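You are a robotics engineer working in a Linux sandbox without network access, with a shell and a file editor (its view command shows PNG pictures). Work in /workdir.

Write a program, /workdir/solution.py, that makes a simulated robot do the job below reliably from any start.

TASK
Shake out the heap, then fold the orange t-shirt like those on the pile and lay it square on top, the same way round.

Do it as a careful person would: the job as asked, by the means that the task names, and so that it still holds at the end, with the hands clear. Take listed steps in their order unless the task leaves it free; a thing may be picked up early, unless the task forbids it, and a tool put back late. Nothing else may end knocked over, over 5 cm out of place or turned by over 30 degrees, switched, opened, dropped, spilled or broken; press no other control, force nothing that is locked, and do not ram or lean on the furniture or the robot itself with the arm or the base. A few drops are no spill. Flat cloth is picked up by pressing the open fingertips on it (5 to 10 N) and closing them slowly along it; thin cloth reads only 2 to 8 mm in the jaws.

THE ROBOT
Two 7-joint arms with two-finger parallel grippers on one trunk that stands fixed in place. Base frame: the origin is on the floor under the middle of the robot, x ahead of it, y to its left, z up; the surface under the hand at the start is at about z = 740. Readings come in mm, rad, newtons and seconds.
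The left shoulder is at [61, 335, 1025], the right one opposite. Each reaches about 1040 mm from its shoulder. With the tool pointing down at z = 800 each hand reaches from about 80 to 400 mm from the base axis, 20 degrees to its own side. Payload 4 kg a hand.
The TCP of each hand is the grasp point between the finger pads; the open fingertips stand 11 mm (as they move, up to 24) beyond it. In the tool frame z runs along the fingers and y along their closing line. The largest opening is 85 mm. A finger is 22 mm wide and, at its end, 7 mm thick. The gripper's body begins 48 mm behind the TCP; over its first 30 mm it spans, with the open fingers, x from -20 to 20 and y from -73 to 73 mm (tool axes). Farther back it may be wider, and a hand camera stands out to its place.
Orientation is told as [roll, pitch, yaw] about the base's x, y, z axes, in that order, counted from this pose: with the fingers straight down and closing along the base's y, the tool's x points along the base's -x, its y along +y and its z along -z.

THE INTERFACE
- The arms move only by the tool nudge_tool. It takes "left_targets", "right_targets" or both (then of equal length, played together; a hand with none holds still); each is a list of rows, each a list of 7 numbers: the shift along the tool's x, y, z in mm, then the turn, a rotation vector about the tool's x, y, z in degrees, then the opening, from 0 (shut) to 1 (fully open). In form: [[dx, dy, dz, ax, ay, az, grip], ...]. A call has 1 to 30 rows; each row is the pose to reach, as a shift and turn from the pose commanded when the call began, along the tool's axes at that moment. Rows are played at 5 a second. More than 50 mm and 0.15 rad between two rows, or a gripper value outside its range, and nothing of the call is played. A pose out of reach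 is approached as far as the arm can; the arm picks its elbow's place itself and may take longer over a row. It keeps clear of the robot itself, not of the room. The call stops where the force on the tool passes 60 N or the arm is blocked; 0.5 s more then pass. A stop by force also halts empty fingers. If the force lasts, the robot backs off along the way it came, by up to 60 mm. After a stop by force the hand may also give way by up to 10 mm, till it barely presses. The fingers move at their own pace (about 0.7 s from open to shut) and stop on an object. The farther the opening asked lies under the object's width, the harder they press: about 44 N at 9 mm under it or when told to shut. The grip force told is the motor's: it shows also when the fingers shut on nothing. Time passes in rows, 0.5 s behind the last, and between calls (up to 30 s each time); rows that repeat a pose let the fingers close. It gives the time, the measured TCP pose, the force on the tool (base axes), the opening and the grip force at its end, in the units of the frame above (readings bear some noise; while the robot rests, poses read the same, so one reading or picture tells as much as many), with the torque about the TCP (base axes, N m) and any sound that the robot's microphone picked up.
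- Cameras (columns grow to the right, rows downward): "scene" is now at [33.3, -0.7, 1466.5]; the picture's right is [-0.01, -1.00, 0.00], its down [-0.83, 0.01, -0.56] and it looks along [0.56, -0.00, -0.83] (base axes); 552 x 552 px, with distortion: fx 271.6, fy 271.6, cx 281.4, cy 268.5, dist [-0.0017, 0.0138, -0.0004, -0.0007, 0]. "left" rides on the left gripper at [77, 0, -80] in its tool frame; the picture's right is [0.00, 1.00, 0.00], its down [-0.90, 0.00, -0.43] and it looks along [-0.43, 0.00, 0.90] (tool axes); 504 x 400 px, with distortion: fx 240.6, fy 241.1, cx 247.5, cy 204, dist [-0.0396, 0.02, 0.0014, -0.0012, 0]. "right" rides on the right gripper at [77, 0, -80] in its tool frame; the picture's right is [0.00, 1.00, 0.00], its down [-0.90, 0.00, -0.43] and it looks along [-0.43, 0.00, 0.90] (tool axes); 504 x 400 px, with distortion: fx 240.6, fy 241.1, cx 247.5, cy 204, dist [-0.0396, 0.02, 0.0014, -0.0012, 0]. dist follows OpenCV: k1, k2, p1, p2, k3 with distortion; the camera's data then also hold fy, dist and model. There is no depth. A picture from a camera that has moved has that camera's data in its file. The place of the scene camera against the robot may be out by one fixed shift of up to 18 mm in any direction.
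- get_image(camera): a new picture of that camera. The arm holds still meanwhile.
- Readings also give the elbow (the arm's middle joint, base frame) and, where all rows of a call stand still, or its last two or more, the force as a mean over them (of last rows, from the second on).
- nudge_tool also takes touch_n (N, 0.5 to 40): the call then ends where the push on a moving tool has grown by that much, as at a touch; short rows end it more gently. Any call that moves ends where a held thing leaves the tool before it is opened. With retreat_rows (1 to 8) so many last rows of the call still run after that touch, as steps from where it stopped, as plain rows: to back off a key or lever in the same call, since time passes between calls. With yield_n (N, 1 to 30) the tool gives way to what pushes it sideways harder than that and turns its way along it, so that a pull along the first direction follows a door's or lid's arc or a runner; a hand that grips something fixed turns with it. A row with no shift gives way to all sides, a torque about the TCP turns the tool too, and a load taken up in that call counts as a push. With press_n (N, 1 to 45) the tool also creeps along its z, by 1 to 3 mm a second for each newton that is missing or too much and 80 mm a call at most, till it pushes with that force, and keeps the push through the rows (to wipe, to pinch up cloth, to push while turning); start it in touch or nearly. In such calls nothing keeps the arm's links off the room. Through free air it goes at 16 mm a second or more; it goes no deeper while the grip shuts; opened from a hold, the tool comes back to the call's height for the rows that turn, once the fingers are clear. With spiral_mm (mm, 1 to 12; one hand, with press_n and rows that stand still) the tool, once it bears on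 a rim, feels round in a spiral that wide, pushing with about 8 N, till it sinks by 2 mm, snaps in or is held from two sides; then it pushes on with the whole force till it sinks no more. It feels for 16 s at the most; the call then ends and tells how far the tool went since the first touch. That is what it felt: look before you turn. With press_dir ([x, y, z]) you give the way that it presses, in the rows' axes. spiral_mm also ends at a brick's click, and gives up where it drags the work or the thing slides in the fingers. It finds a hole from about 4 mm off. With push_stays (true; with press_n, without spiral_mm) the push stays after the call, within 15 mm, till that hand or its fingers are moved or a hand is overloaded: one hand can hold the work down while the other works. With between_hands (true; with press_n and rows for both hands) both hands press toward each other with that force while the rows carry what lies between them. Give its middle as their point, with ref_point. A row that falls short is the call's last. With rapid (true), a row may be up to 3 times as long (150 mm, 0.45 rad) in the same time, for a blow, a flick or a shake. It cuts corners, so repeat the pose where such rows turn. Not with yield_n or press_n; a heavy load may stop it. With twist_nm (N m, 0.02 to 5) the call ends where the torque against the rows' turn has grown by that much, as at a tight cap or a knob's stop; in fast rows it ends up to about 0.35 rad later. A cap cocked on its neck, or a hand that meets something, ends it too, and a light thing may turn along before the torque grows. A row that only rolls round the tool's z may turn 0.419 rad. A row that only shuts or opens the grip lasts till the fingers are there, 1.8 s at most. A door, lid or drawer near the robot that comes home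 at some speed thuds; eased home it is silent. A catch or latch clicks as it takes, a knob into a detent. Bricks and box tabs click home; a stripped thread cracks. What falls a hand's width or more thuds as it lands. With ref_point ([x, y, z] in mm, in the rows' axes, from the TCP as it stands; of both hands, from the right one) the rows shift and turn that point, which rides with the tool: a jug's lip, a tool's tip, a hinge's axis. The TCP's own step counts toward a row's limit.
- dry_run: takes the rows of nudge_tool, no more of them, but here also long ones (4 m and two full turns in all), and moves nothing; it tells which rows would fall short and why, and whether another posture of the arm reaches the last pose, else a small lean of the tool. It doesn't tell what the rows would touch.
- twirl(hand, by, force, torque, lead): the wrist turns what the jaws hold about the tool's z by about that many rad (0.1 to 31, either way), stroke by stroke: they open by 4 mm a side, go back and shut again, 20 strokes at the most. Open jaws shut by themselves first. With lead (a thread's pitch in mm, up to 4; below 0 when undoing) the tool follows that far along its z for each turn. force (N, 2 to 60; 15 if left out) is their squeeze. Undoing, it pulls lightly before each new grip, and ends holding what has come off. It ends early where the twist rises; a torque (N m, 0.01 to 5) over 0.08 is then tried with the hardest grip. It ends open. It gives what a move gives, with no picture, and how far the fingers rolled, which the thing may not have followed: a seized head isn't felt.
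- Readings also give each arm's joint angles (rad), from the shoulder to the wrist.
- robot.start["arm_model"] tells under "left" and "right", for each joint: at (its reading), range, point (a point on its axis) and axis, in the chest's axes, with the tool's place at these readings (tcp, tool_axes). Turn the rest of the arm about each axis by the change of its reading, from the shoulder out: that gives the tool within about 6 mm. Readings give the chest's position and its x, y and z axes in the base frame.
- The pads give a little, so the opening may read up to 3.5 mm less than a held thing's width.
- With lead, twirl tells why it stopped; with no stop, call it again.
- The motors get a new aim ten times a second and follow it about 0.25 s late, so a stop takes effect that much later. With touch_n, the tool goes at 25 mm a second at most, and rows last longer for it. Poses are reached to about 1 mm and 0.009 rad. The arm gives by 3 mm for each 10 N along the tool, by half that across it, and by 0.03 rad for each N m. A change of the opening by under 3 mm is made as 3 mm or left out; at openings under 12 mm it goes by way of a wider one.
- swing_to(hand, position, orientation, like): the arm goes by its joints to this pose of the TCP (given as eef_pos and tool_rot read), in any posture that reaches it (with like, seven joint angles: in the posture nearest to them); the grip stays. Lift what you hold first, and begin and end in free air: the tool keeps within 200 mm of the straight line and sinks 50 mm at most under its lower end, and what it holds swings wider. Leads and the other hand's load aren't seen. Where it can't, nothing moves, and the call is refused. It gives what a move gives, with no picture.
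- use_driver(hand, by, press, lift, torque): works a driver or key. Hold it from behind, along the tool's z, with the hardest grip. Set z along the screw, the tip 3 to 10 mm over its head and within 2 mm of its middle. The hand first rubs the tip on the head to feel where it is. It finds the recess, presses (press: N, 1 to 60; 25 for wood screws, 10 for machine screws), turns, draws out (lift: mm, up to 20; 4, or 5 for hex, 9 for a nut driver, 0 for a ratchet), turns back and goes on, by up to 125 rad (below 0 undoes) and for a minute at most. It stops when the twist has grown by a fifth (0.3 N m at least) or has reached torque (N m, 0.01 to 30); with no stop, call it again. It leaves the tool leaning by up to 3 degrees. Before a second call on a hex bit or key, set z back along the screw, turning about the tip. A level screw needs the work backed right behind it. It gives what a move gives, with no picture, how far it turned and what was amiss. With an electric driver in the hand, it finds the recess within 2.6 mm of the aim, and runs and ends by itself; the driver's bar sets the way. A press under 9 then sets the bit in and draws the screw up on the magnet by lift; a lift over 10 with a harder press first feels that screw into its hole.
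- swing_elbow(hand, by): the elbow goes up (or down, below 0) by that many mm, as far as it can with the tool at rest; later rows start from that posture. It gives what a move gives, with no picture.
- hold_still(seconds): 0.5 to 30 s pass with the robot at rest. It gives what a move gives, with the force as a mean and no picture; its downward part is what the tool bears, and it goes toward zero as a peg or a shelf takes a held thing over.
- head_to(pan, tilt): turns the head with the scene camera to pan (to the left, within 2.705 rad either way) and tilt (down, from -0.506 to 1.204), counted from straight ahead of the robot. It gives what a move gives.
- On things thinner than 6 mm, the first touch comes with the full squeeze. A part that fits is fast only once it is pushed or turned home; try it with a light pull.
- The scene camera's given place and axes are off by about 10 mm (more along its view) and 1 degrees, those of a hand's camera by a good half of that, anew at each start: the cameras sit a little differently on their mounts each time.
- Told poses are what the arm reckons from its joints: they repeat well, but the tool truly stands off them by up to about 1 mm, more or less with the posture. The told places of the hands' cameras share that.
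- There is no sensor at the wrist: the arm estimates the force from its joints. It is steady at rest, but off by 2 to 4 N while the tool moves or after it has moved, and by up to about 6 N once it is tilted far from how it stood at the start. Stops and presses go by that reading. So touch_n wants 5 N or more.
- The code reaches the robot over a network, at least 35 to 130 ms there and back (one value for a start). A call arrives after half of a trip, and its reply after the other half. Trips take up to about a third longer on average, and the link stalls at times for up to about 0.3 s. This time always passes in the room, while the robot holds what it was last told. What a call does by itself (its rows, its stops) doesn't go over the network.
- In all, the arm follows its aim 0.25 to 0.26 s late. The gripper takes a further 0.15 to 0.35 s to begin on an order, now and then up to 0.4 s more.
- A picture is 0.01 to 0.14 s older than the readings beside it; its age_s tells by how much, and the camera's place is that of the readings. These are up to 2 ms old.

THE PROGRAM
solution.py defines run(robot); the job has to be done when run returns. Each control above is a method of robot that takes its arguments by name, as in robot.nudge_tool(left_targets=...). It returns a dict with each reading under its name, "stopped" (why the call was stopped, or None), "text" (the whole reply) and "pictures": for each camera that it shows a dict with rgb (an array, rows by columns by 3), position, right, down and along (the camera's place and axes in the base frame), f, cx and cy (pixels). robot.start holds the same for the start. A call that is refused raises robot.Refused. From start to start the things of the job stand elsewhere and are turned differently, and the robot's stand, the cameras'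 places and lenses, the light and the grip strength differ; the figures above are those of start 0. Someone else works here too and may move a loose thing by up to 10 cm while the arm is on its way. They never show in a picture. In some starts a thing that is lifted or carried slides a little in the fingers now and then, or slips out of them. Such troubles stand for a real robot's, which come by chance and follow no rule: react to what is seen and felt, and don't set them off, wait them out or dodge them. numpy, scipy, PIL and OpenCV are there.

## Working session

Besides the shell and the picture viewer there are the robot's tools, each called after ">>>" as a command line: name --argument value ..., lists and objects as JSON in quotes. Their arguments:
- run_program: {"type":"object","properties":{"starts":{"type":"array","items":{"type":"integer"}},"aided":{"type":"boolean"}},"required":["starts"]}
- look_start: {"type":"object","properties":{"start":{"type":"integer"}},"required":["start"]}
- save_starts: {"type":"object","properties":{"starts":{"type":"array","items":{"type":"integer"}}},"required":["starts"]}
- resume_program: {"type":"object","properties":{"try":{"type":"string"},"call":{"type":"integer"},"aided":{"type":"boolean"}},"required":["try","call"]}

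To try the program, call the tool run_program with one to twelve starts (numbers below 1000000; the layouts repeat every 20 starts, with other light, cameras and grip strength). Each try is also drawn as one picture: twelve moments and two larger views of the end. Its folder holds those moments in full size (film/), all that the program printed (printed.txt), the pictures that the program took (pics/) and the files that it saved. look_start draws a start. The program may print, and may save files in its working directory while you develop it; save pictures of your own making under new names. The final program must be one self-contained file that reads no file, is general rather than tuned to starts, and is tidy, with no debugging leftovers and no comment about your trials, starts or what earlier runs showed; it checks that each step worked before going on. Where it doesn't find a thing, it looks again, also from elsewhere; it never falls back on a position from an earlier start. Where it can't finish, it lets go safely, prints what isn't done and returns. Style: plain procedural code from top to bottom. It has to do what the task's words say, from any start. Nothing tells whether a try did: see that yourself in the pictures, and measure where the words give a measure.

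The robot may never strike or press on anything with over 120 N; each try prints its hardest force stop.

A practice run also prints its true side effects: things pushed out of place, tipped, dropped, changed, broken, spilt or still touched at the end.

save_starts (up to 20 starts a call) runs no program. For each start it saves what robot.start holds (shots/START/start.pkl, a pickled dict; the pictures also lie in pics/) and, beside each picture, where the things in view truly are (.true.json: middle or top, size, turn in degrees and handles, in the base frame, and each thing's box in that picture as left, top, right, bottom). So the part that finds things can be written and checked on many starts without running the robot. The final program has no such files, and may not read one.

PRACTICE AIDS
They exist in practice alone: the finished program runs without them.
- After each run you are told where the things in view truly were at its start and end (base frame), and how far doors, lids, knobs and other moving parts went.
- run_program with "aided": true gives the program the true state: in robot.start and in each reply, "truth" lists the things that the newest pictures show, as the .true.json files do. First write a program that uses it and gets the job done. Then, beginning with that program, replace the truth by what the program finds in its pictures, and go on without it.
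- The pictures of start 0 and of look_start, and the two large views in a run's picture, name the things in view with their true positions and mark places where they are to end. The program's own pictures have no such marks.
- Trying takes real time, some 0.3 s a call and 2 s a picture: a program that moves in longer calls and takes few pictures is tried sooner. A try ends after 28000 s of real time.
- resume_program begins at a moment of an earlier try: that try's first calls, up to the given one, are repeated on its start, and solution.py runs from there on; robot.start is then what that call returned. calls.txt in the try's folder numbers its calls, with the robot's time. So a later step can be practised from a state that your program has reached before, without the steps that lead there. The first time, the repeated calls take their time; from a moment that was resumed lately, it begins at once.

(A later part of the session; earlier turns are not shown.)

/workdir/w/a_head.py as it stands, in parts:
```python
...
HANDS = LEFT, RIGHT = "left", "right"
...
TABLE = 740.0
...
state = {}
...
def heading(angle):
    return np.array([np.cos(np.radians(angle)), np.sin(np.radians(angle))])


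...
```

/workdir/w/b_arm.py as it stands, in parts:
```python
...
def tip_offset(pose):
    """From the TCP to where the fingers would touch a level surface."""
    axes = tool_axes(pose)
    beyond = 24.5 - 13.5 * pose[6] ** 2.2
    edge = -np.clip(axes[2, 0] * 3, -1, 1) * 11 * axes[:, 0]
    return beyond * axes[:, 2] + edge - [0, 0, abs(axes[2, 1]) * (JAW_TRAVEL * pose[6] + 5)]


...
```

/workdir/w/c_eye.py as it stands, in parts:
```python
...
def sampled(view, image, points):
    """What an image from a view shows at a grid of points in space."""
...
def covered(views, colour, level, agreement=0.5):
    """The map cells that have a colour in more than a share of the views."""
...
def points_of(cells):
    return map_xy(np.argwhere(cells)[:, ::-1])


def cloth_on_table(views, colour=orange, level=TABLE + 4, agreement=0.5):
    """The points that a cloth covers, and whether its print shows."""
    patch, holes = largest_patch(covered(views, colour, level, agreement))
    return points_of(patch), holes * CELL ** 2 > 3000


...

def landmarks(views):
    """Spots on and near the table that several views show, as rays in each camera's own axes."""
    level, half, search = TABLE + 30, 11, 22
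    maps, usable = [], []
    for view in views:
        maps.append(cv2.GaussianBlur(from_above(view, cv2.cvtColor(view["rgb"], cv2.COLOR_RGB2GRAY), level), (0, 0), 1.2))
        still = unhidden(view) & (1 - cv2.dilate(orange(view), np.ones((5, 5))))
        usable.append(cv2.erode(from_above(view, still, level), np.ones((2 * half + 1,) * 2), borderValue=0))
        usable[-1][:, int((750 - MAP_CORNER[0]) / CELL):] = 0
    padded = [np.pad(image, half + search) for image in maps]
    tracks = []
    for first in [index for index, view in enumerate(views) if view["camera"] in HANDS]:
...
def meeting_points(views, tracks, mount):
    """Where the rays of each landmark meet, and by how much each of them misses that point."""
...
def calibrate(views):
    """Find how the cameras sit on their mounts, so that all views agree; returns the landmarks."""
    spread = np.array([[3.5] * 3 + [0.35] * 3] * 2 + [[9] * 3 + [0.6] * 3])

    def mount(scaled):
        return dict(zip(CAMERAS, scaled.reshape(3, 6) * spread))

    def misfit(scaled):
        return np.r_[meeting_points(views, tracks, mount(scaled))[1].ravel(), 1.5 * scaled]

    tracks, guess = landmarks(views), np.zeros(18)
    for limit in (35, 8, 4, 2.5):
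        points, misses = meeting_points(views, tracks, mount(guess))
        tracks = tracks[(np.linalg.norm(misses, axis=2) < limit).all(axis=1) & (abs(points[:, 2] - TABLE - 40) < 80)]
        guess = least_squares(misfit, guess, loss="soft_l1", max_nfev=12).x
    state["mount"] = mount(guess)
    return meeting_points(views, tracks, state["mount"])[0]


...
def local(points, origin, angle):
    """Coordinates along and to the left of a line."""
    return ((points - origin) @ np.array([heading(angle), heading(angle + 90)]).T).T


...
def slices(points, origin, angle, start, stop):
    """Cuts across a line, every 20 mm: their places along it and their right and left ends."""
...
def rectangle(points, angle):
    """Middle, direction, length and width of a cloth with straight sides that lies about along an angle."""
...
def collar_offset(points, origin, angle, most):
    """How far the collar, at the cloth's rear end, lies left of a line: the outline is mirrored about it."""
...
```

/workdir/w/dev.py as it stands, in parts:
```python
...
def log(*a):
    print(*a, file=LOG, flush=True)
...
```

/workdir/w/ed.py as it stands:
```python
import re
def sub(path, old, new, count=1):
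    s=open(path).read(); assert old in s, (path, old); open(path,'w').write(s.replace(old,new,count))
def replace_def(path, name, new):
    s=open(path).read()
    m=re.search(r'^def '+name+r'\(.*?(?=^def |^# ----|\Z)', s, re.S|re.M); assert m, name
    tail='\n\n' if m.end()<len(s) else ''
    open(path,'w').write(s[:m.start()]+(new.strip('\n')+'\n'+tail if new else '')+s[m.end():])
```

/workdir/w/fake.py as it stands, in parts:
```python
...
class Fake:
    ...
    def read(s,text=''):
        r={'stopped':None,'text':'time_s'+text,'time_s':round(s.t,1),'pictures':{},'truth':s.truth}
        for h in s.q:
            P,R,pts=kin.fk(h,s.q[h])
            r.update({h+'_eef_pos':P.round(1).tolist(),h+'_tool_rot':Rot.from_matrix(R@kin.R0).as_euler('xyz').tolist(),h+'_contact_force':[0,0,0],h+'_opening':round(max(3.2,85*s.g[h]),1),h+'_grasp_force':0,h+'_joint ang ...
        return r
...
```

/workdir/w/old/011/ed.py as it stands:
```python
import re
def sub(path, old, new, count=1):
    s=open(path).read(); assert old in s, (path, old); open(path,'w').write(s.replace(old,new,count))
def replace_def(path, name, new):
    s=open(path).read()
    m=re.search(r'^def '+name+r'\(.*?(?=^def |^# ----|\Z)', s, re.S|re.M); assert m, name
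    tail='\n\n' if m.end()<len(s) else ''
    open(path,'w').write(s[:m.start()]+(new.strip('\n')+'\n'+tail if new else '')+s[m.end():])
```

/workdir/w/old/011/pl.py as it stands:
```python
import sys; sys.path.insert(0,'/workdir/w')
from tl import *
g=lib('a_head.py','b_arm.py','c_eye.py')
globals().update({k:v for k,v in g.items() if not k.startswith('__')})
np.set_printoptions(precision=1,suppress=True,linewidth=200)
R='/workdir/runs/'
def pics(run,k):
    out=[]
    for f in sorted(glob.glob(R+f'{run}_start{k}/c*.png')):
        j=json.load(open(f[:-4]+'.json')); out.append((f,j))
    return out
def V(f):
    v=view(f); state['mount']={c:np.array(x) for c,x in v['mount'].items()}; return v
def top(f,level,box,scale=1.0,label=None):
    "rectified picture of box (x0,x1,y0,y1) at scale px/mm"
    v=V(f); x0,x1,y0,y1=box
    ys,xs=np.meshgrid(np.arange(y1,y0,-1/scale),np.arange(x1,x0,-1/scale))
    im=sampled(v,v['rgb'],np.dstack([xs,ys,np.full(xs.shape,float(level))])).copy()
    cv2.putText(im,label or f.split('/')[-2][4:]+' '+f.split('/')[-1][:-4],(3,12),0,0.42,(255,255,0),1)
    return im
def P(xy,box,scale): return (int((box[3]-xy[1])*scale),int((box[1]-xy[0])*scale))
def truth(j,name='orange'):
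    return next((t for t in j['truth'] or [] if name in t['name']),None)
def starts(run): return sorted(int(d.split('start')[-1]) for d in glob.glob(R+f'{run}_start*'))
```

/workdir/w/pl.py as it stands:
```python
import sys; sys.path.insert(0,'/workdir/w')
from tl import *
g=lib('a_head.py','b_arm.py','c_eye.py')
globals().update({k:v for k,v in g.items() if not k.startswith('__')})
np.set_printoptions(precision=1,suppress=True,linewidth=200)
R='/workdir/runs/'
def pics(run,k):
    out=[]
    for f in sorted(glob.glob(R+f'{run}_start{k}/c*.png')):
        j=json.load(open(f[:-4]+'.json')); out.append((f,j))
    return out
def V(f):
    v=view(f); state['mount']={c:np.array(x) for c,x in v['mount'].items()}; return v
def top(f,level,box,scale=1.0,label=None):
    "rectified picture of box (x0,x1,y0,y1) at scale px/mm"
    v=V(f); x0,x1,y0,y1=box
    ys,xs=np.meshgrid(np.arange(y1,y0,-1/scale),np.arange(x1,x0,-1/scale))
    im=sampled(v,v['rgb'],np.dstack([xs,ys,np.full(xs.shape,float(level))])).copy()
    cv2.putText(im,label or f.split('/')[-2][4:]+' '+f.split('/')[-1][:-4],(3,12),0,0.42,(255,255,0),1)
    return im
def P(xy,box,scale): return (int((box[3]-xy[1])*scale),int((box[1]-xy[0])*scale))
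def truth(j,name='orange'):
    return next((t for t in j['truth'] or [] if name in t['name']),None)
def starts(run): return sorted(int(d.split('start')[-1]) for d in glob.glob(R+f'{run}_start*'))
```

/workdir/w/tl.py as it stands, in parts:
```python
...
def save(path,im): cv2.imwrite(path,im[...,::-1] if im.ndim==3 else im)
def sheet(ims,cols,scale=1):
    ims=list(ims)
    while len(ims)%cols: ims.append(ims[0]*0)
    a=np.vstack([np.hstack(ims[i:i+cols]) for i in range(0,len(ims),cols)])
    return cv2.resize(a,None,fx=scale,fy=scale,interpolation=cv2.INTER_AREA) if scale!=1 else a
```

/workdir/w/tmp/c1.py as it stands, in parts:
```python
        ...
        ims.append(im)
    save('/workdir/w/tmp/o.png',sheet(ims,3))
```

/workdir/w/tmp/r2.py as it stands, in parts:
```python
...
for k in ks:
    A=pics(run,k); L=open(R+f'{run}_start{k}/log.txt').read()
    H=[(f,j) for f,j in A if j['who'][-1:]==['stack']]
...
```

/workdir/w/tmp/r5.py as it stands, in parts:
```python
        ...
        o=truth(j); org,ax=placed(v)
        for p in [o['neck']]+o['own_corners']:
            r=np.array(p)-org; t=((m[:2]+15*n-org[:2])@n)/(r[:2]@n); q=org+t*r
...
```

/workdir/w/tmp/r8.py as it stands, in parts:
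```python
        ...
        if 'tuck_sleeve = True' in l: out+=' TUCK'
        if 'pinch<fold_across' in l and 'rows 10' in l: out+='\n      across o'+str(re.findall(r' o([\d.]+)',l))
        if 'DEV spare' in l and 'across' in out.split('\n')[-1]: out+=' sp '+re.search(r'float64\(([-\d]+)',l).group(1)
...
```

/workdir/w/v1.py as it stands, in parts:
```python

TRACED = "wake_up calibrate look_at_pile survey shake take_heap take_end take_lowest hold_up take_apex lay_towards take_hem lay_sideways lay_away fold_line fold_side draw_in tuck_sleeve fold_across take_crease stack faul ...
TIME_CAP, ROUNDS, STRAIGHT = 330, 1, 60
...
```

```bash
cd /workdir/w; cp c_eye.py tmp/c_eye.bak; for s in 36 48; do sed -i -E "s/level, half, search = TABLE \+ 30, 11, [0-9]+/level, half, search = TABLE + 30, 11, $s/" c_eye.py; echo == $s; python tmp/c2.py | grep -E "011 3 |012 20|012 36|010 8 |010 16|012 29|median|rms|max"; done; cp tmp/c_eye.bak c_eye.py
```

```text
== 36
010 8 77 [-0.1 16.4 -0.1  0.7 -0.3  0.6] [709.  434.1 -35.3  -2.2 -39.4   0.2] [754.2 454.5 -10.4  -2.1] 0.8
010 16 81 [ 3.8  1.  -8.9  2.  -0.6  0. ] [701.9 432.9 -36.6   1.3 -40.1   2.5] [750.8 459.8  -0.4  16.4] 0.8
011 3 77 [10.1 18.5 24.3  1.8 -0.6  0.2] [710.5 435.2 -34.6  -2.4 -34.9  -0.4] [782.3 493.8   8.1 -15.9] 0.8
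012 20 76 [37.2  6.5 -4.6  0.1  1.4  0.3] [724.4 485.9 -40.7   1.8 -35.1   0.8] [739.6 495.1 -33.9  15.4] 0.8
012 29 72 [-2.1 12.5 32.8  0.2  0.4 -0.8] [697.6 428.1 -41.7   6.1 -42.5   4.2] [709.2 434.4 -26.6 -29.3] 0.8
012 36 87 [ 6.3  8.6 30.6  0.8 -0.7  0.9] [702.1 428.8 -36.3   0.3 -38.8   1.1] [738.7 477.7 -29.    7.3] 0.8
median [701.8 430.5 -36.6   0.5 -36.4   0.5 724.6 434.4 -29.5 -10.4 -38.5   1.5] 
rms [ 5.2  9.6  2.8  2.5  2.5  1.7 18.2 22.5 13.4 15.8  4.8  5.3] 
max [22.6 55.4  8.   6.2  6.2  5.6 57.8 60.7 37.6 35.  16.1 10.5]
== 48
010 8 74 [-1.8 14.  -0.   0.8 -0.4  0.6] [707.8 433.7 -35.2  -2.3 -39.4   0.1] [754.2 454.5 -10.4  -2.1] 0.9
010 16 72 [ 4.6 -2.1 -8.2  2.2 -0.5 -0. ] [701.4 432.5 -37.2   1.4 -40.1   2.4] [750.8 459.8  -0.4  16.4] 0.8
011 3 72 [10.5 14.3 19.9  1.9 -0.6  0.3] [713.6 438.2 -31.7  -7.4 -34.3  -1.4] [782.3 493.8   8.1 -15.9] 1.0
012 20 67 [17.9 11.5 23.5  0.1 -0.6  0.5] [716.2 445.4 -40.5   0.8 -35.    0.7] [739.6 495.1 -33.9  15.4] 0.9
012 29 76 [-2.6 10.9 33.   0.3  0.4 -0.8] [696.9 428.  -41.7   6.1 -42.5   4.1] [709.2 434.4 -26.6 -29.3] 0.9
012 36 83 [ 4.4  3.7 31.8  1.1 -0.8  0.9] [700.  427.6 -36.1   0.3 -38.8   1.2] [738.7 477.7 -29.    7.3] 0.9
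median [701.2 430.4 -36.9   0.7 -36.4   0.5 724.6 434.4 -29.5 -10.4 -38.5   1.5] 
rms [ 4.5  3.6  2.8  2.7  2.5  1.7 18.2 22.5 13.4 15.8  4.8  5.3] 
max [15.  14.9  7.8  8.1  6.1  5.7 57.8 60.7 37.6 35.  16.1 10.5]
```

```bash
cd /workdir/w; python - <<'E'
from ed import *
sub('c_eye.py','def landmarks(views):','def landmarks(views, half, search):')
sub('c_eye.py','''    level, half, search = TABLE + 30, 11, 22
''','''    level = TABLE + 30
''')
sub('c_eye.py','''    tracks, guess = landmarks(views), np.zeros(18)
    for limit in (35, 8, 4, 2.5):
        points, misses = meeting_points(views, tracks, mount(guess))
        tracks = tracks[(np.linalg.norm(misses, axis=2) < limit).all(axis=1) & (abs(points[:, 2] - TABLE - 40) < 80)]
        guess = least_squares(misfit, guess, loss="soft_l1", max_nfev=12).x
    state["mount"] = mount(guess)
''','''    guess = np.zeros(18)
    for half, search, limits in PASSES:
        tracks = landmarks(views, half, search)
        for limit in limits:
            points, misses = meeting_points(views, tracks, mount(guess))
            tracks = tracks[(np.linalg.norm(misses, axis=2) < limit).all(axis=1) & (abs(points[:, 2] - TABLE - 40) < 80)]
            guess = least_squares(misfit, guess, loss="soft_l1", max_nfev=12).x
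        state["mount"] = mount(guess)
''')
s=open('tmp/c2.py').read().replace("    out=[]\n","    out=[]; g['PASSES']=eval(sys.argv[1])\n")
open('tmp/c2.py','w').write(s)
E
for p in "((11,50,(70,20,8)),(11,16,(10,4,2.5)))" "((18,50,(70,20,8)),(11,16,(10,4,2.5)))" "((24,50,(70,20,8)),(11,16,(10,4,2.5)))"; do echo == $p; python tmp/c2.py "$p" | grep -E "011 3 |012 20|012 36|010 8 |010 16|012 29|median|rms|max"; done
```

```text
== ((11,50,(70,20,8)),(11,16,(10,4,2.5)))
010 8 136 [-0.7 12.2  0.6  1.  -0.3  0.6] [707.7 433.2 -35.2  -2.4 -39.4   0.2] [754.2 454.5 -10.4  -2.1] 1.3
010 16 126 [  7.8  10.1 -10.5   1.3  -0.4  -0. ] [705.  435.  -36.8   1.4 -40.3   2.2] [750.8 459.8  -0.4  16.4] 1.4
011 3 126 [10.1 10.2 25.4  2.4 -0.6  0.3] [708.8 433.5 -33.7  -3.9 -34.7  -0.6] [782.3 493.8   8.1 -15.9] 1.3
012 20 137 [11.8 15.8 31.1  0.2 -1.1  1.1] [702.6 432.9 -40.4   0.1 -35.1   0.7] [739.6 495.1 -33.9  15.4] 1.3
012 29 122 [-0.9 17.9 32.6 -0.2  0.5 -0.9] [699.6 428.3 -42.9   8.  -42.9   4.7] [709.2 434.4 -26.6 -29.3] 1.3
012 36 135 [ 5.9 12.  29.8  0.5 -0.8  0.9] [703.  429.1 -36.6   0.3 -38.7   1.1] [738.7 477.7 -29.    7.3] 1.3
median [702.8 430.8 -37.2   0.6 -36.6   0.6 724.6 434.4 -29.5 -10.4 -38.5   1.5] 
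rms [ 3.3  2.4  3.   2.9  2.5  1.8 18.2 22.5 13.4 15.8  4.8  5.3] 
max [ 8.1  5.3  8.1  7.4  6.4  6.1 57.8 60.7 37.6 35.  16.1 10.5]
== ((18,50,(70,20,8)),(11,16,(10,4,2.5)))
010 8 139 [ 0.2 12.7  1.1  1.  -0.3  0.6] [707.3 432.9 -35.7  -2.2 -39.4   0.3] [754.2 454.5 -10.4  -2.1] 1.5
010 16 123 [  7.   11.5 -10.6   1.2  -0.4  -0. ] [705.  434.7 -36.9   1.4 -40.2   2.4] [750.8 459.8  -0.4  16.4] 1.5
011 3 133 [ 9.7  8.9 25.3  2.5 -0.6  0.3] [708.9 433.8 -33.6  -4.3 -34.6  -0.7] [782.3 493.8   8.1 -15.9] 1.5
012 20 138 [12.  17.2 31.6  0.1 -1.1  1.1] [702.1 432.2 -40.3   0.6 -35.    0.7] [739.6 495.1 -33.9  15.4] 1.6
012 29 119 [-1.3 15.5 34.5  0.1  0.4 -0.9] [697.2 426.6 -43.9   8.7 -43.    4.9] [709.2 434.4 -26.6 -29.3] 1.6
012 36 134 [ 6.2 13.2 29.8  0.4 -0.7  0.9] [703.2 429.3 -36.6   0.5 -38.8   1.2] [738.7 477.7 -29.    7.3] 1.5
median [702.8 430.6 -37.2   0.6 -36.5   0.7 724.6 434.4 -29.5 -10.4 -38.5   1.5] 
rms [ 3.5  2.5  3.   3.   2.5  1.8 18.2 22.5 13.4 15.8  4.8  5.3] 
max [ 8.4  5.1  8.3  8.1  6.5  5.9 57.8 60.7 37.6 35.  16.1 10.5]
== ((24,50,(70,20,8)),(11,16,(10,4,2.5)))
010 8 139 [-0.9 11.7  0.9  1.  -0.3  0.6] [707.5 432.9 -35.3  -2.3 -39.3   0.3] [754.2 454.5 -10.4  -2.1] 1.6
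010 16 127 [ 9.7  7.8 -9.7  1.5 -0.3 -0.1] [704.5 434.2 -36.7   1.4 -40.2   2.3] [750.8 459.8  -0.4  16.4] 1.4
011 3 129 [10.5 10.8 25.1  2.3 -0.6  0.3] [709.1 434.  -33.7  -4.1 -34.7  -0.6] [782.3 493.8   8.1 -15.9] 1.5
012 20 139 [12.1 15.8 31.7  0.2 -1.   1.1] [701.9 432.2 -40.3   0.6 -35.1   0.8] [739.6 495.1 -33.9  15.4] 1.4
012 29 119 [-1.3 15.9 33.7  0.   0.4 -0.9] [698.2 427.4 -43.    8.6 -42.9   5. ] [709.2 434.4 -26.6 -29.3] 1.4
012 36 134 [ 4.7 11.5 28.8  0.5 -0.8  0.9] [704.  430.3 -35.6  -0.  -38.8   1.2] [738.7 477.7 -29.    7.3] 1.6
median [702.8 430.7 -37.2   0.6 -36.5   0.7 724.6 434.4 -29.5 -10.4 -38.5   1.5] 
rms [ 3.5  2.4  2.9  3.   2.5  1.8 18.2 22.5 13.4 15.8  4.8  5.3] 
max [ 8.2  5.3  8.1  8.1  6.4  6.  57.8 60.7 37.6 35.  16.1 10.5]
```

```bash
cd /workdir/w; sed -i 's/for half, search, limits in PASSES:/for half, search, limits in ((18, 50, (70, 20, 8)), (11, 16, (10, 4, 2.5))):/' c_eye.py
cat >> c_eye.py <<'E'


def far_edge(points, origin, angle):
    """The straight far edge of a partly hidden cloth: how far along a line it lies, and its slope to the left."""
    along, across = local(points, origin, angle)
    places = np.arange(-116, 117, 4)
    edge = np.array([along[abs(across - place) < 2].max(initial=-999) for place in places])
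    rests = edge - np.outer(np.arange(-0.2, 0.21, 0.01), places)
    on_line = max(rests > np.percentile(rests, 92, axis=1, keepdims=True) - 4, key=np.sum)
    return np.polyfit(places[on_line], edge[on_line], 1)[::-1]
E
cat > tmp/r9.py <<'E'
import sys; sys.path.insert(0,'/workdir/w')
from pl import *
for run in sys.argv[1:]:
  for k in starts(run):
    A=pics(run,k)
    I=[i for i,(f,j) in enumerate(A) if j['who'][-2:]==['fold_across','draw_in']]
    if not I: continue
    st=cloth_on_table([V(f) for f,j in A[I[0]-3:I[0]]],level=748,agreement=0.9)[0]; m,a,l,w=rectangle(st,0)
    out=f'{run} {k:2d} '
    for i in I:
        seen=points_of(covered([V(A[i][0])],orange,754)); o,s=far_edge(seen,m,a); al,ac=local(seen,m,a)
        out+=f' held: len {o-al[abs(ac)<120].min():.0f} near {al[abs(ac)<120].min()+l/2:.0f} slope {np.degrees(s):.1f} |'
    pk=cloth_on_table([V(f) for f,j in A[I[-1]+1:I[-1]+4]],level=748,agreement=0.9)[0]; o,s=far_edge(pk,m,a); al,ac=local(pk,m,a)
    m2,a2,l2,w2=rectangle(pk,0)
    out+=f' PACKET len {o-al.min():.0f} near {al.min()+l/2:.0f} slope {np.degrees(s):.1f} axis {a2-a:.1f}'
    print(out)
E
python tmp/r9.py 011 012
cat > tmp/r10.py <<'E'
import sys; sys.path.insert(0,'/workdir/w')
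from pl import *
for run in sys.argv[1:]:
  for k in starts(run):
    A=pics(run,k)
    F=[f for f,j in A if j['who'][-2:]==['faults','look_at_pile']]
    P0=[f for f,j in A if j['who'][-2:]==['stack','look_at_pile']]
    if not F: continue
    import re
    top_=float(re.search(r'\) ([\d.]+) truth',open(R+f'{run}_start{k}/log.txt').read().split('\n')[-2]).group(1))
    m,a,l,w=rectangle(cloth_on_table([V(P0[0])],teal,top_)[0],0)
    v=V(F[0]); pts,pr=cloth_on_table([v],level=top_+20); al,ac=local(pts,m,a)
    oh=np.array([al.max(),-al.min(),ac.max(),-ac.min()])-np.repeat([l,w],2)/2
    pl_,r,le=slices(pts,m,a,al.min()+30,al.max()-45)
    m2,a2,l2,w2=rectangle(pts,a)
    print(run,k,'over',oh.round(),'size',np.round([np.ptp(al)-l,np.ptp(ac)-w,w2-w]),'stick',np.round([ac.max()-np.median(le),np.median(r)-ac.min()]),'turn %.1f'%(a2-a),'collar',collar_offset(pts,m2,a2+180,40),'crease %.1f'%np.degrees(far_edge(pts,m,a+180)[1]),'fill %.2f'%(len(pts)*4/np.ptp(al)/np.ptp(ac)),'teal',int(covered([v],teal,top_).sum()*4))
E
python tmp/r10.py 011 012
```

```text
011  1  held: len 380 near -4 slope -2.3 | held: len 373 near -30 slope 6.1 | PACKET len 364 near -26 slope 3.9 axis -1.0
011  2  held: len 370 near -6 slope -2.4 | held: len 366 near -12 slope -4.0 | PACKET len 359 near -8 slope 4.1 axis 0.7
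011  3  held: len 392 near 0 slope -1.0 | held: len 392 near -28 slope -1.3 | held: len 390 near -34 slope 0.9 | PACKET len 362 near -32 slope 10.6 axis -3.7
011  4  held: len 367 near -2 slope 6.6 | held: len 369 near -28 slope 2.8 | PACKET len 362 near -26 slope 6.0 axis -1.2
011  5  held: len 362 near -2 slope -0.8 | PACKET len 354 near 2 slope 4.1 axis -0.2
011  6  held: len 358 near -2 slope 0.5 | PACKET len 355 near 2 slope -2.7 axis 0.7
011  7  held: len 359 near -2 slope -3.3 | PACKET len 350 near 0 slope 1.7 axis -0.1
011 10  held: len 371 near -4 slope -1.5 | held: len 365 near -18 slope -1.1 | PACKET len 360 near -16 slope -5.2 axis -0.6
011 11  held: len 362 near -2 slope 1.1 | held: len 360 near -10 slope 1.5 | PACKET len 357 near -8 slope 0.7 axis -2.6
011 12  held: len 362 near -2 slope 3.6 | held: len 363 near -18 slope 3.6 | PACKET len 361 near -16 slope 3.6 axis -2.8
011 15  held: len 366 near -3 slope -1.3 | held: len 362 near -3 slope -1.3 | PACKET len 355 near 0 slope -3.1 axis 2.6
011 17  held: len 356 near -4 slope -2.4 | PACKET len 354 near -0 slope 1.9 axis 0.4
012 20  held: len 373 near 2 slope 0.3 | held: len 368 near -10 slope -4.3 | PACKET len 347 near -6 slope -1.7 axis -2.5
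012 23  held: len 363 near -2 slope 1.2 | PACKET len 351 near 0 slope 3.7 axis -1.2
012 26  held: len 365 near -2 slope -5.0 | held: len 360 near -14 slope -7.2 | PACKET len 355 near -12 slope -7.7 axis 2.9
012 28  held: len 362 near -4 slope -2.2 | PACKET len 352 near 0 slope -4.8 axis -1.1
012 29  held: len 352 near -0 slope 0.9 | held: len 350 near -12 slope 0.1 | PACKET len 348 near -10 slope 6.0 axis -3.2
012 30  held: len 375 near -2 slope 7.0 | held: len 372 near -32 slope 5.1 | PACKET len 366 near -30 slope 5.1 axis -1.5
012 33  held: len 365 near -2 slope -1.6 | held: len 365 near -10 slope -3.0 | PACKET len 349 near -6 slope 4.1 axis -0.4
012 34  held: len 337 near 0 slope 5.3 | PACKET len 332 near 4 slope 4.4 axis 0.1
012 37  held: len 354 near -2 slope 1.2 | PACKET len 348 near 2 slope 0.3 axis -2.1
012 38  held: len 345 near -2 slope 3.3 | PACKET len 341 near 2 slope 2.9 axis -1.2
012 39  held: len 380 near -4 slope -3.1 | held: len 372 near -28 slope -1.1 | PACKET len 360 near -22 slope 5.0 axis 0.8
011 1 over [16.  2.  8. 37.] size [18. 45. 29.] stick [ 9. 13.] turn -2.4 collar -20 crease 2.8 fill 0.89 teal 0
011 2 over [11. -2.  7. 36.] size [10. 43. 33.] stick [3. 7.] turn -1.8 collar -22 crease 1.0 fill 0.91 teal 0
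011 3 over [10.  7. 17. 32.] size [18. 49. 30.] stick [11.  9.] turn -1.6 collar -6 crease 6.1 fill 0.87 teal 0
011 4 over [ 6.  4.  9. 21.] size [10. 30. 16.] stick [8. 7.] turn -0.2 collar -6 crease -1.7 fill 0.91 teal 0
011 5 over [ 8. -7. 28. 41.] size [ 1. 69. 41.] stick [25.  9.] turn 0.4 collar -16 crease -2.1 fill 0.86 teal 0
011 6 over [ 9.  2. 14. 48.] size [12. 62. 37.] stick [ 9. 16.] turn -0.8 collar 6 crease 3.1 fill 0.86 teal 0
011 7 over [10. -9.  5. 34.] size [ 0. 39. 24.] stick [ 5. 14.] turn -4.3 collar -18 crease 0.3 fill 0.90 teal 0
011 10 over [12. 10.  9. 38.] size [22. 47. 31.] stick [ 4. 14.] turn -4.2 collar -2 crease 2.6 fill 0.88 teal 0
011 11 over [ 8. -5.  5. 26.] size [ 3. 31. 12.] stick [ 6. 12.] turn -1.3 collar -10 crease 2.1 fill 0.90 teal 0
011 12 over [11. 10. 14. 42.] size [22. 56. 40.] stick [ 9. 10.] turn -3.5 collar 2 crease 2.6 fill 0.87 teal 0
011 15 over [ 6.  9.  9. 35.] size [15. 44. 34.] stick [6. 5.] turn -0.2 collar 2 crease -3.6 fill 0.89 teal 0
011 17 over [ 5.  3.  8. 28.] size [ 8. 36. 24.] stick [6. 6.] turn -0.7 collar -10 crease -0.2 fill 0.90 teal 0
012 20 over [-6.  3. 11. 39.] size [-3. 50. 24.] stick [10. 21.] turn -0.4 collar -4 crease 4.4 fill 0.84 teal 1004
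012 23 over [13.  2. 13.  1.] size [15. 14.  5.] stick [12.  3.] turn 1.1 collar 16 crease -1.0 fill 0.90 teal 0
012 26 over [ 9.  2. -1. 18.] size [12. 17. -4.] stick [10. 13.] turn -0.6 collar 6 crease 4.9 fill 0.87 teal 484
012 28 over [11. -3.  3. 22.] size [ 8. 24. 11.] stick [ 4. 13.] turn -0.6 collar -12 crease 4.5 fill 0.89 teal 192
012 29 over [10. -4.  2. 12.] size [ 6. 14.  2.] stick [ 4. 11.] turn -2.1 collar 4 crease 1.2 fill 0.91 teal 0
012 30 over [14.  9. 20. 15.] size [23. 36. 15.] stick [18.  8.] turn -0.7 collar 6 crease -5.0 fill 0.87 teal 48
012 33 over [ 7.  1.  3. 17.] size [ 8. 20.  2.] stick [ 7. 11.] turn -0.2 collar 0 crease 1.1 fill 0.90 teal 0
012 34 over [ -4. -12.   1.   0.] size [-16.   1.  -4.] stick [4. 3.] turn 0.2 collar 4 crease -2.1 fill 0.92 teal 988
012 37 over [11. -3.  9. 27.] size [ 9. 36. 27.] stick [ 4. 11.] turn -1.8 collar -8 crease 1.6 fill 0.91 teal 0
012 38 over [  9. -11.   0.  12.] size [-3. 12.  1.] stick [6. 7.] turn -0.5 collar 6 crease -1.6 fill 0.90 teal 412
012 39 over [13.  2. 17. 19.] size [15. 36. 21.] stick [ 6. 13.] turn -0.4 collar 0 crease -2.2 fill 0.88 teal 0
```

```bash
cd /workdir/w; cat > tmp/r11.py <<'E'
import sys,re; sys.path.insert(0,'/workdir/w')
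from pl import *
ims=[]
for run in sys.argv[1:]:
  for k in starts(run):
    A=pics(run,k)
    I=[i for i,(f,j) in enumerate(A) if j['who'][-2:]==['fold_across','draw_in']]
    if not I: continue
    L=open(R+f'{run}_start{k}/log.txt').read().split('\n')
    l=[x for x in L if 'pinch<fold_across' in x and 'rows 10' in x][-1]
    ps=[np.array(eval(x),float) for x in re.findall(r'\|[lr] (\[.*?\])',l)]
    st=cloth_on_table([V(f) for f,j in A[I[0]-3:I[0]]],level=748,agreement=0.9)[0]; m,a,ln,w=rectangle(st,0)
    T=[local((p[:3]+tip_offset(np.r_[p,0]))[:2],m,a) for p in ps]
    E_=[local(np.array(A[I[0]][1]['tips'][h][:2]),m,a) for h in HANDS]
    pk=cloth_on_table([V(f) for f,j in A[I[-1]+1:I[-1]+4]],level=748,agreement=0.9)[0]; o,s=far_edge(pk,m,a); al,ac=local(pk,m,a)
    o0=truth(A[I[0]-1][1]); H=[local(np.array(p[:2]),m,a) for p in o0['own_corners'][:2]]
    want=(T[0][0]+E_[0][0]-85)/2+ln/2
    print(f'{run} {k:2d} strip {ln:.0f} x {m[0]:.0f} a {a:.1f} pinch L {T[0].round()} R {T[1].round()} lean {ps[0][3:6]} {ps[1][3:6]} hemtruth {H[0].round()} {H[1].round()} want {want:.0f} got {o-al.min()-want:.0f} slope {np.degrees(s):.1f}')
    f=A[I[0]-3][0]; v=V(f); sc=1.0
    u,ww=np.meshgrid(np.arange(160,-160,-1/sc),np.arange(390,150,-1/sc))
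    xy=m+ww[...,None]*heading(a)+u[...,None]*heading(a+90)
    im=sampled(v,v['rgb'],np.dstack([xy,np.full(u.shape,752.)])).copy()
    for t in T: cv2.circle(im,(int(160-t[1]),int(390-t[0])),3,(0,0,255),-1)
    cv2.putText(im,f'{k} {o-al.min()-want:.0f} sl {np.degrees(s):.1f}',(3,14),0,0.5,(255,255,0),1); ims.append(im)
save('/workdir/w/tmp/o.png',sheet(ims,5))
E
python tmp/r11.py 011 012
```

```text
011  1 strip 674 x 567 a 1.8 pinch L [310.  73.] R [313. -62.] lean [25.  0.  2.] [34. 13. 22.] hemtruth [320.  84.] [320. -55.] want 358 got 6 slope 3.9
011  2 strip 685 x 568 a 4.6 pinch L [318.  90.] R [300. -57.] lean [23.  2.  5.] [34. 15. 25.] hemtruth [340.  52.] [312. -53.] want 354 got 5 slope 4.1
011  3 strip 699 x 579 a -4.1 pinch L [291.  66.] R [333. -69.] lean [ 26.  -7. -14.] [40. -2. -4.] hemtruth [305.  59.] [338. -49.] want 360 got 2 slope 10.6
011  4 strip 680 x 592 a 0.2 pinch L [310.  74.] R [316. -74.] lean [ 29.  -5. -10.] [41. 14. 19.] hemtruth [305.  62.] [333. -41.] want 355 got 6 slope 6.0
011  5 strip 689 x 599 a -6.3 pinch L [289.  75.] R [330. -64.] lean [29. -3. -6.] [47. -5. -6.] hemtruth [274.  88.] [332. -66.] want 359 got -6 slope 4.1
011  6 strip 689 x 568 a 2.6 pinch L [323.  82.] R [325. -73.] lean [27.  1.  3.] [38.  2.  3.] hemtruth [339.  55.] [317. -73.] want 355 got -0 slope -2.7
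011  7 strip 689 x 597 a -5.4 pinch L [302.  80.] R [327. -78.] lean [32. -3. -5.] [42. -4. -5.] hemtruth [272.  90.] [326. -69.] want 356 got -6 slope 1.7
011 10 strip 686 x 567 a 1.5 pinch L [306.  82.] R [320. -66.] lean [23. -4. -8.] [35. 14. 21.] hemtruth [330.  29.] [335. -24.] want 354 got 6 slope -5.2
011 11 strip 690 x 559 a 0.1 pinch L [323.  75.] R [318. -72.] lean [ 27.  -5. -10.] [32. 12. 20.] hemtruth [336.  45.] [331. -32.] want 353 got 4 slope 0.7
011 12 strip 690 x 570 a 0.7 pinch L [300.  87.] R [323. -71.] lean [23. -4. -9.] [36. 13. 20.] hemtruth [330.  47.] [336. -36.] want 354 got 6 slope 3.6
011 15 strip 688 x 579 a -0.4 pinch L [305.  79.] R [316. -84.] lean [ 26.  -5. -11.] [36. 13. 20.] hemtruth [324.  43.] [338. -49.] want 358 got -3 slope -3.1
011 17 strip 690 x 572 a 1.0 pinch L [312.  69.] R [311. -71.] lean [26. -5. -9.] [35. 14. 21.] hemtruth [332.  50.] [330. -42.] want 350 got 4 slope 1.9
012 20 strip 706 x 563 a -2.0 pinch L [330.  45.] R [327. -62.] lean [32. -1. -2.] [34. 11. 18.] hemtruth [328.  27.] [ 343. -132.] want 358 got -11 slope -1.7
012 23 strip 696 x 578 a -0.2 pinch L [304.  80.] R [324. -59.] lean [ 27.  -5. -10.] [37. 14. 20.] hemtruth [320.  19.] [335. -44.] want 358 got -7 slope 3.7
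012 26 strip 688 x 570 a 0.2 pinch L [316.  70.] R [315. -70.] lean [ 27.  -5. -10.] [34. 12. 20.] hemtruth [341.  37.] [334. -28.] want 353 got 2 slope -7.7
012 28 strip 682 x 572 a 3.5 pinch L [307.  74.] R [318. -53.] lean [24.  1.  4.] [38. 17. 24.] hemtruth [327.  45.] [323.  -9.] want 358 got -6 slope -4.8
012 29 strip 688 x 567 a 0.7 pinch L [317.  71.] R [315. -62.] lean [27.  0.  1.] [33. 13. 21.] hemtruth [341.  33.] [334.   4.] want 343 got 5 slope 6.0
012 30 strip 691 x 567 a -1.2 pinch L [302.  77.] R [327. -66.] lean [ 24.  -5. -11.] [40. -1. -2.] hemtruth [329.  44.] [329. -39.] want 358 got 8 slope 5.1
012 33 strip 684 x 607 a -5.5 pinch L [287.  63.] R [321. -74.] lean [30. -3. -5.] [45. -4. -6.] hemtruth [262.  78.] [328. -39.] want 358 got -9 slope 4.1
012 34 strip 688 x 601 a -2.9 pinch L [325.  60.] R [326. -52.] lean [ 36.  -9. -12.] [51. -2. -3.] hemtruth [333.  40.] [316. -25.] want 354 got -23 slope 4.4
012 37 strip 690 x 569 a -0.0 pinch L [303.  80.] R [321. -67.] lean [ 24.  -5. -10.] [35. 13. 20.] hemtruth [328.  39.] [332. -37.] want 356 got -8 slope 0.3
012 38 strip 686 x 595 a -3.1 pinch L [316.  59.] R [319. -70.] lean [ 33.  -8. -14.] [45. -1. -3.] hemtruth [310.  42.] [331. -18.] want 353 got -12 slope 2.9
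012 39 strip 687 x 572 a 2.7 pinch L [308.  80.] R [319. -45.] lean [25.  1.  3.] [37. 16. 23.] hemtruth [328.  34.] [330. -24.] want 355 got 4 slope 5.0
```

View /workdir/w/tmp/o.png

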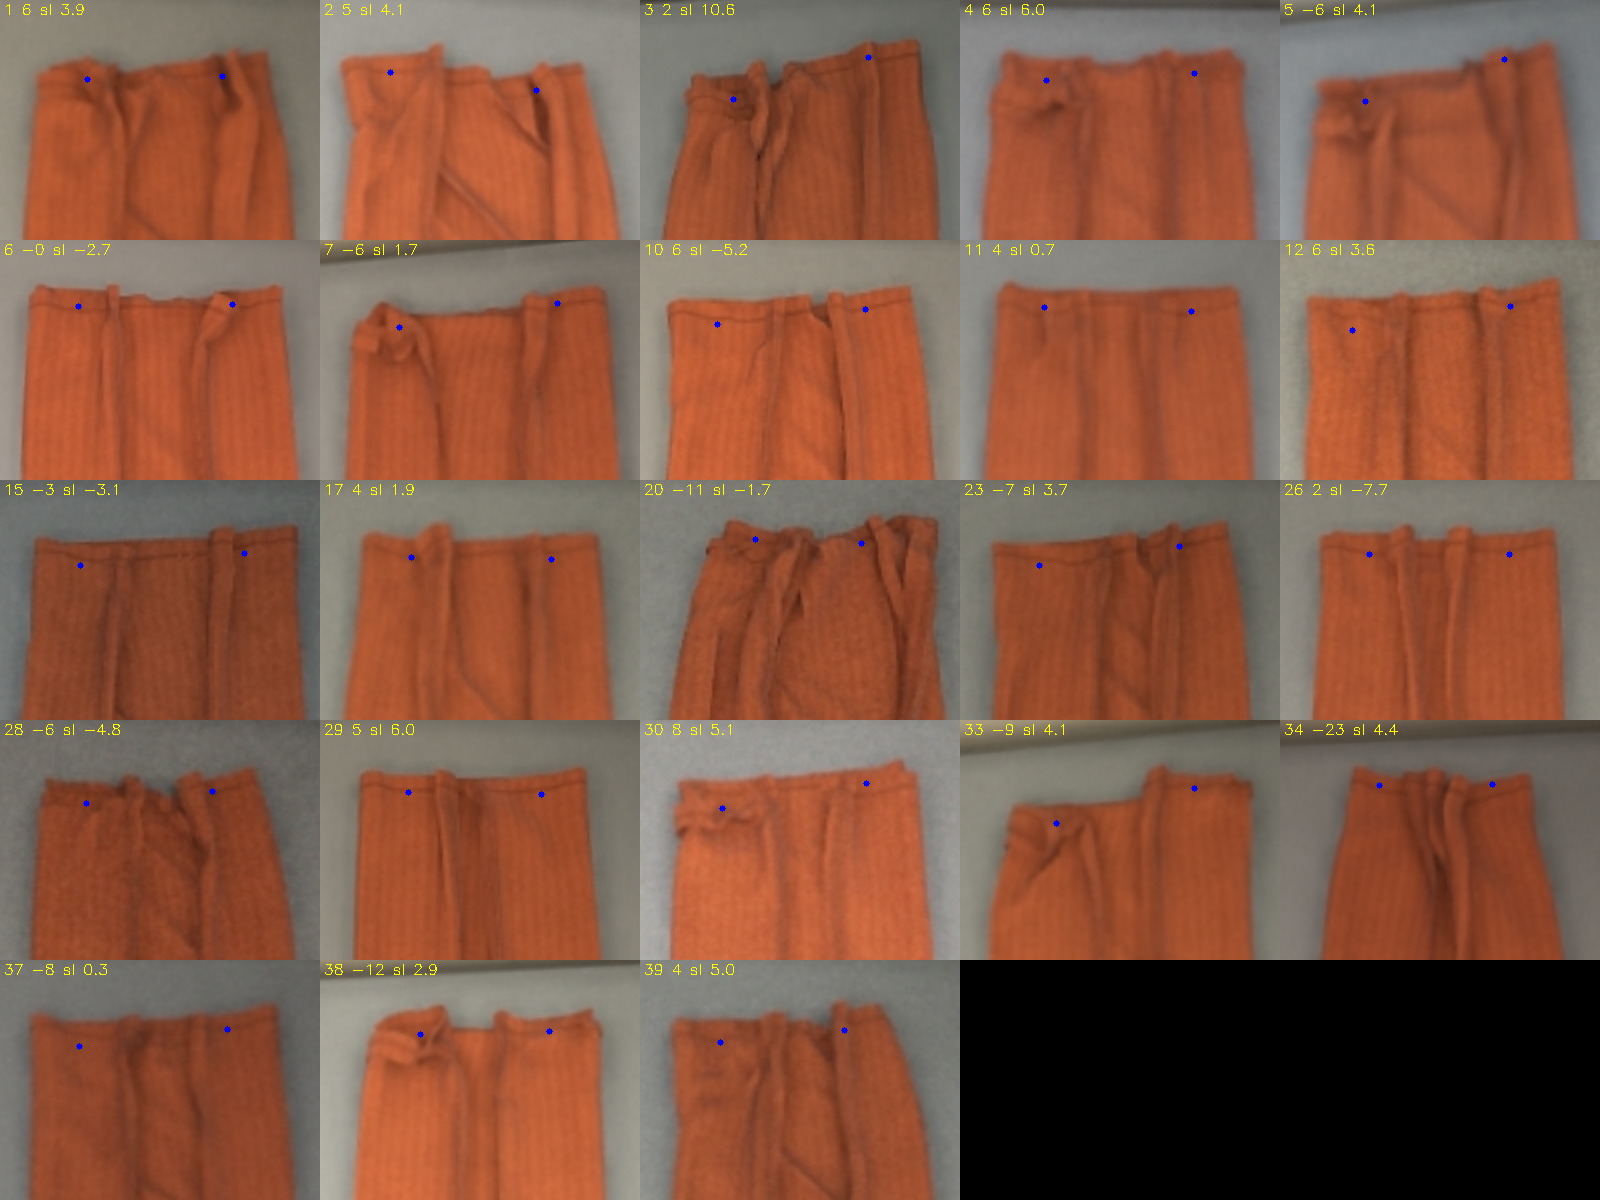

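```bash
cd /workdir/w; cat > tmp/r12.py <<'E'
import sys,re; sys.path.insert(0,'/workdir/w')
from pl import *
ims=[]
for a in sys.argv[1:]:
    run,k=a.split(':')
    A=pics(run,k)
    I=[i for i,(f,j) in enumerate(A) if j['who'][-2:]==['fold_side','draw_in']]
    i0=I[0]; i=i0
    while A[i+1][1]['who'][-1:]==['draw_in']: i+=1
    S=[n for n,(f,j) in enumerate(A) if j['who'][-1:]==['survey'] and 'left' in f]
    a_=max(n for n in S if n<i0); b=min(n for n in S if n>i0); c=min(n for n in S if n>I[-1])
    box=(720,980,40,380)
    ims+=[top(A[a_][0],746,box,1.15),top(A[i][0],754,box,1.15),top(A[b][0],750,box,1.15),top(A[c][0],750,box,1.15)]
save('/workdir/w/tmp/o.png',sheet(ims,4))
E
python tmp/r12.py 012:30 012:33 012:38 011:4 011:7; grep -A22 -m1 "> fold_side" ../runs/012_start38/log.txt | sed -e 's/ J\[.*//' | cut -c1-200
```

```text
  > fold_side(<77446 pts [ 248. -198.]..[924. 366.]>, 0, left)
  < fold_line = ([259.8 246.7], -4.3)
#67 [135.9|2478] fold_side |l [426, 480, 1200, 0, 0, 1] F[0, -1, 1] o0.0 g29 rows 3
#68 [139.4|2483] fold_side |r [443, 349, 953, 28, 3, 5] F[2, 1, -2] o42.6 g0 rows 6
      !! ['right hand out of reach, approached as far as the arm can: row 6 (row 6: joint 4 at its end (1 is at the shoulder); short by 9.0 mm and 0.0 rad)'] J [0.059, 0.232, 0.637, 1.131, -0.14, 1.82
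#69 [140.3|2484] fold_side |r [438, 356, 951, 28, 3, 6] F[2, -1, 1] o42.6 g0 rows 1
  > pinch({right: [438.1 357.4 780.3  28.    3.    5.7   0.5]}, {right: [-0.1 -1. ]})
#70 [142.3|2496] pinch<fold_side |r [439, 358, 780, 28, 3, 6] F[2, -2, -1] o42.6 g0 rows 5
#71 [144.8|2557] pinch<fold_side |r [442, 341, 770, 29, 3, 6] F[2, 1, 5] o3.4 g8 rows 10
#72 [146.8|2592] fold_side |r [443, 320, 781, 2, 28, 6] F[4, 0, -4] o3.4 g8 rows 3
  DEV sleeve right
#73 [146.8|2594] fold_side shot right own [[917, 293, 742], [916, -157, 742], [403, -138, 741], [423, 292, 743]] neck [273.0, 110.0, 742.0] open 0.89 top 778.0
#74 [148.9|2627] fold_side |l [888, 303, 945, 28, -2, -3] F[2, 0, 1] o42.6 g0 rows 6
  > pinch({left: [886.2 296.6 774.2  27.9  -2.1  -4.3   0.5]}, {left: [-0.1 -1. ]})
#75 [150.4|2662] pinch<fold_side |l [886, 297, 774, 28, -2, -4] F[3, 1, 1] o42.6 g0 rows 4
#76 [153.6|2758] pinch<fold_side |l [887, 274, 769, 28, -2, -3] F[0, 2, 7] o3.4 g40 rows 10
#77 [157.0|2842] fold_side |l [880, 145, 779, 28, -1, -4] F[-1, 0, 4] o3.4 g40 |r [426, 165, 796, 2, 28, -4] F[2, -1, -2] o3.4 g8 rows 10
#78 [157.0|2846] draw_in<fold_side shot scene own [[918, 159, 760], [916, -157, 742], [403, -138, 741], [398, 209, 751]] neck [273.0, 110.0, 742.0] open 0.71 top 796.0
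  DEV held edge [10.3  2.4 -0.3]
  DEV spare {'right': np.float64(7.844638480884758), 'left': np.float64(-2.88874888319868)}
#79 [158.0|2875] draw_in<fold_side |l [880, 145, 779, 28, -1, -3] F[-1, 0, 4] o3.4 g40 |r [426, 151, 796, 2, 28, -4] F[2, -2, -2] o3.4 g8 rows 2
#80 [158.0|2879] draw_in<fold_side shot scene own [[918, 159, 760], [916, -157, 742], [403, -138, 741], [398, 206, 751]] neck [273.0, 110.0, 742.0] open 0.71 top 796.0
  DEV held edge [ 8.3  2.4 -0.3]
```

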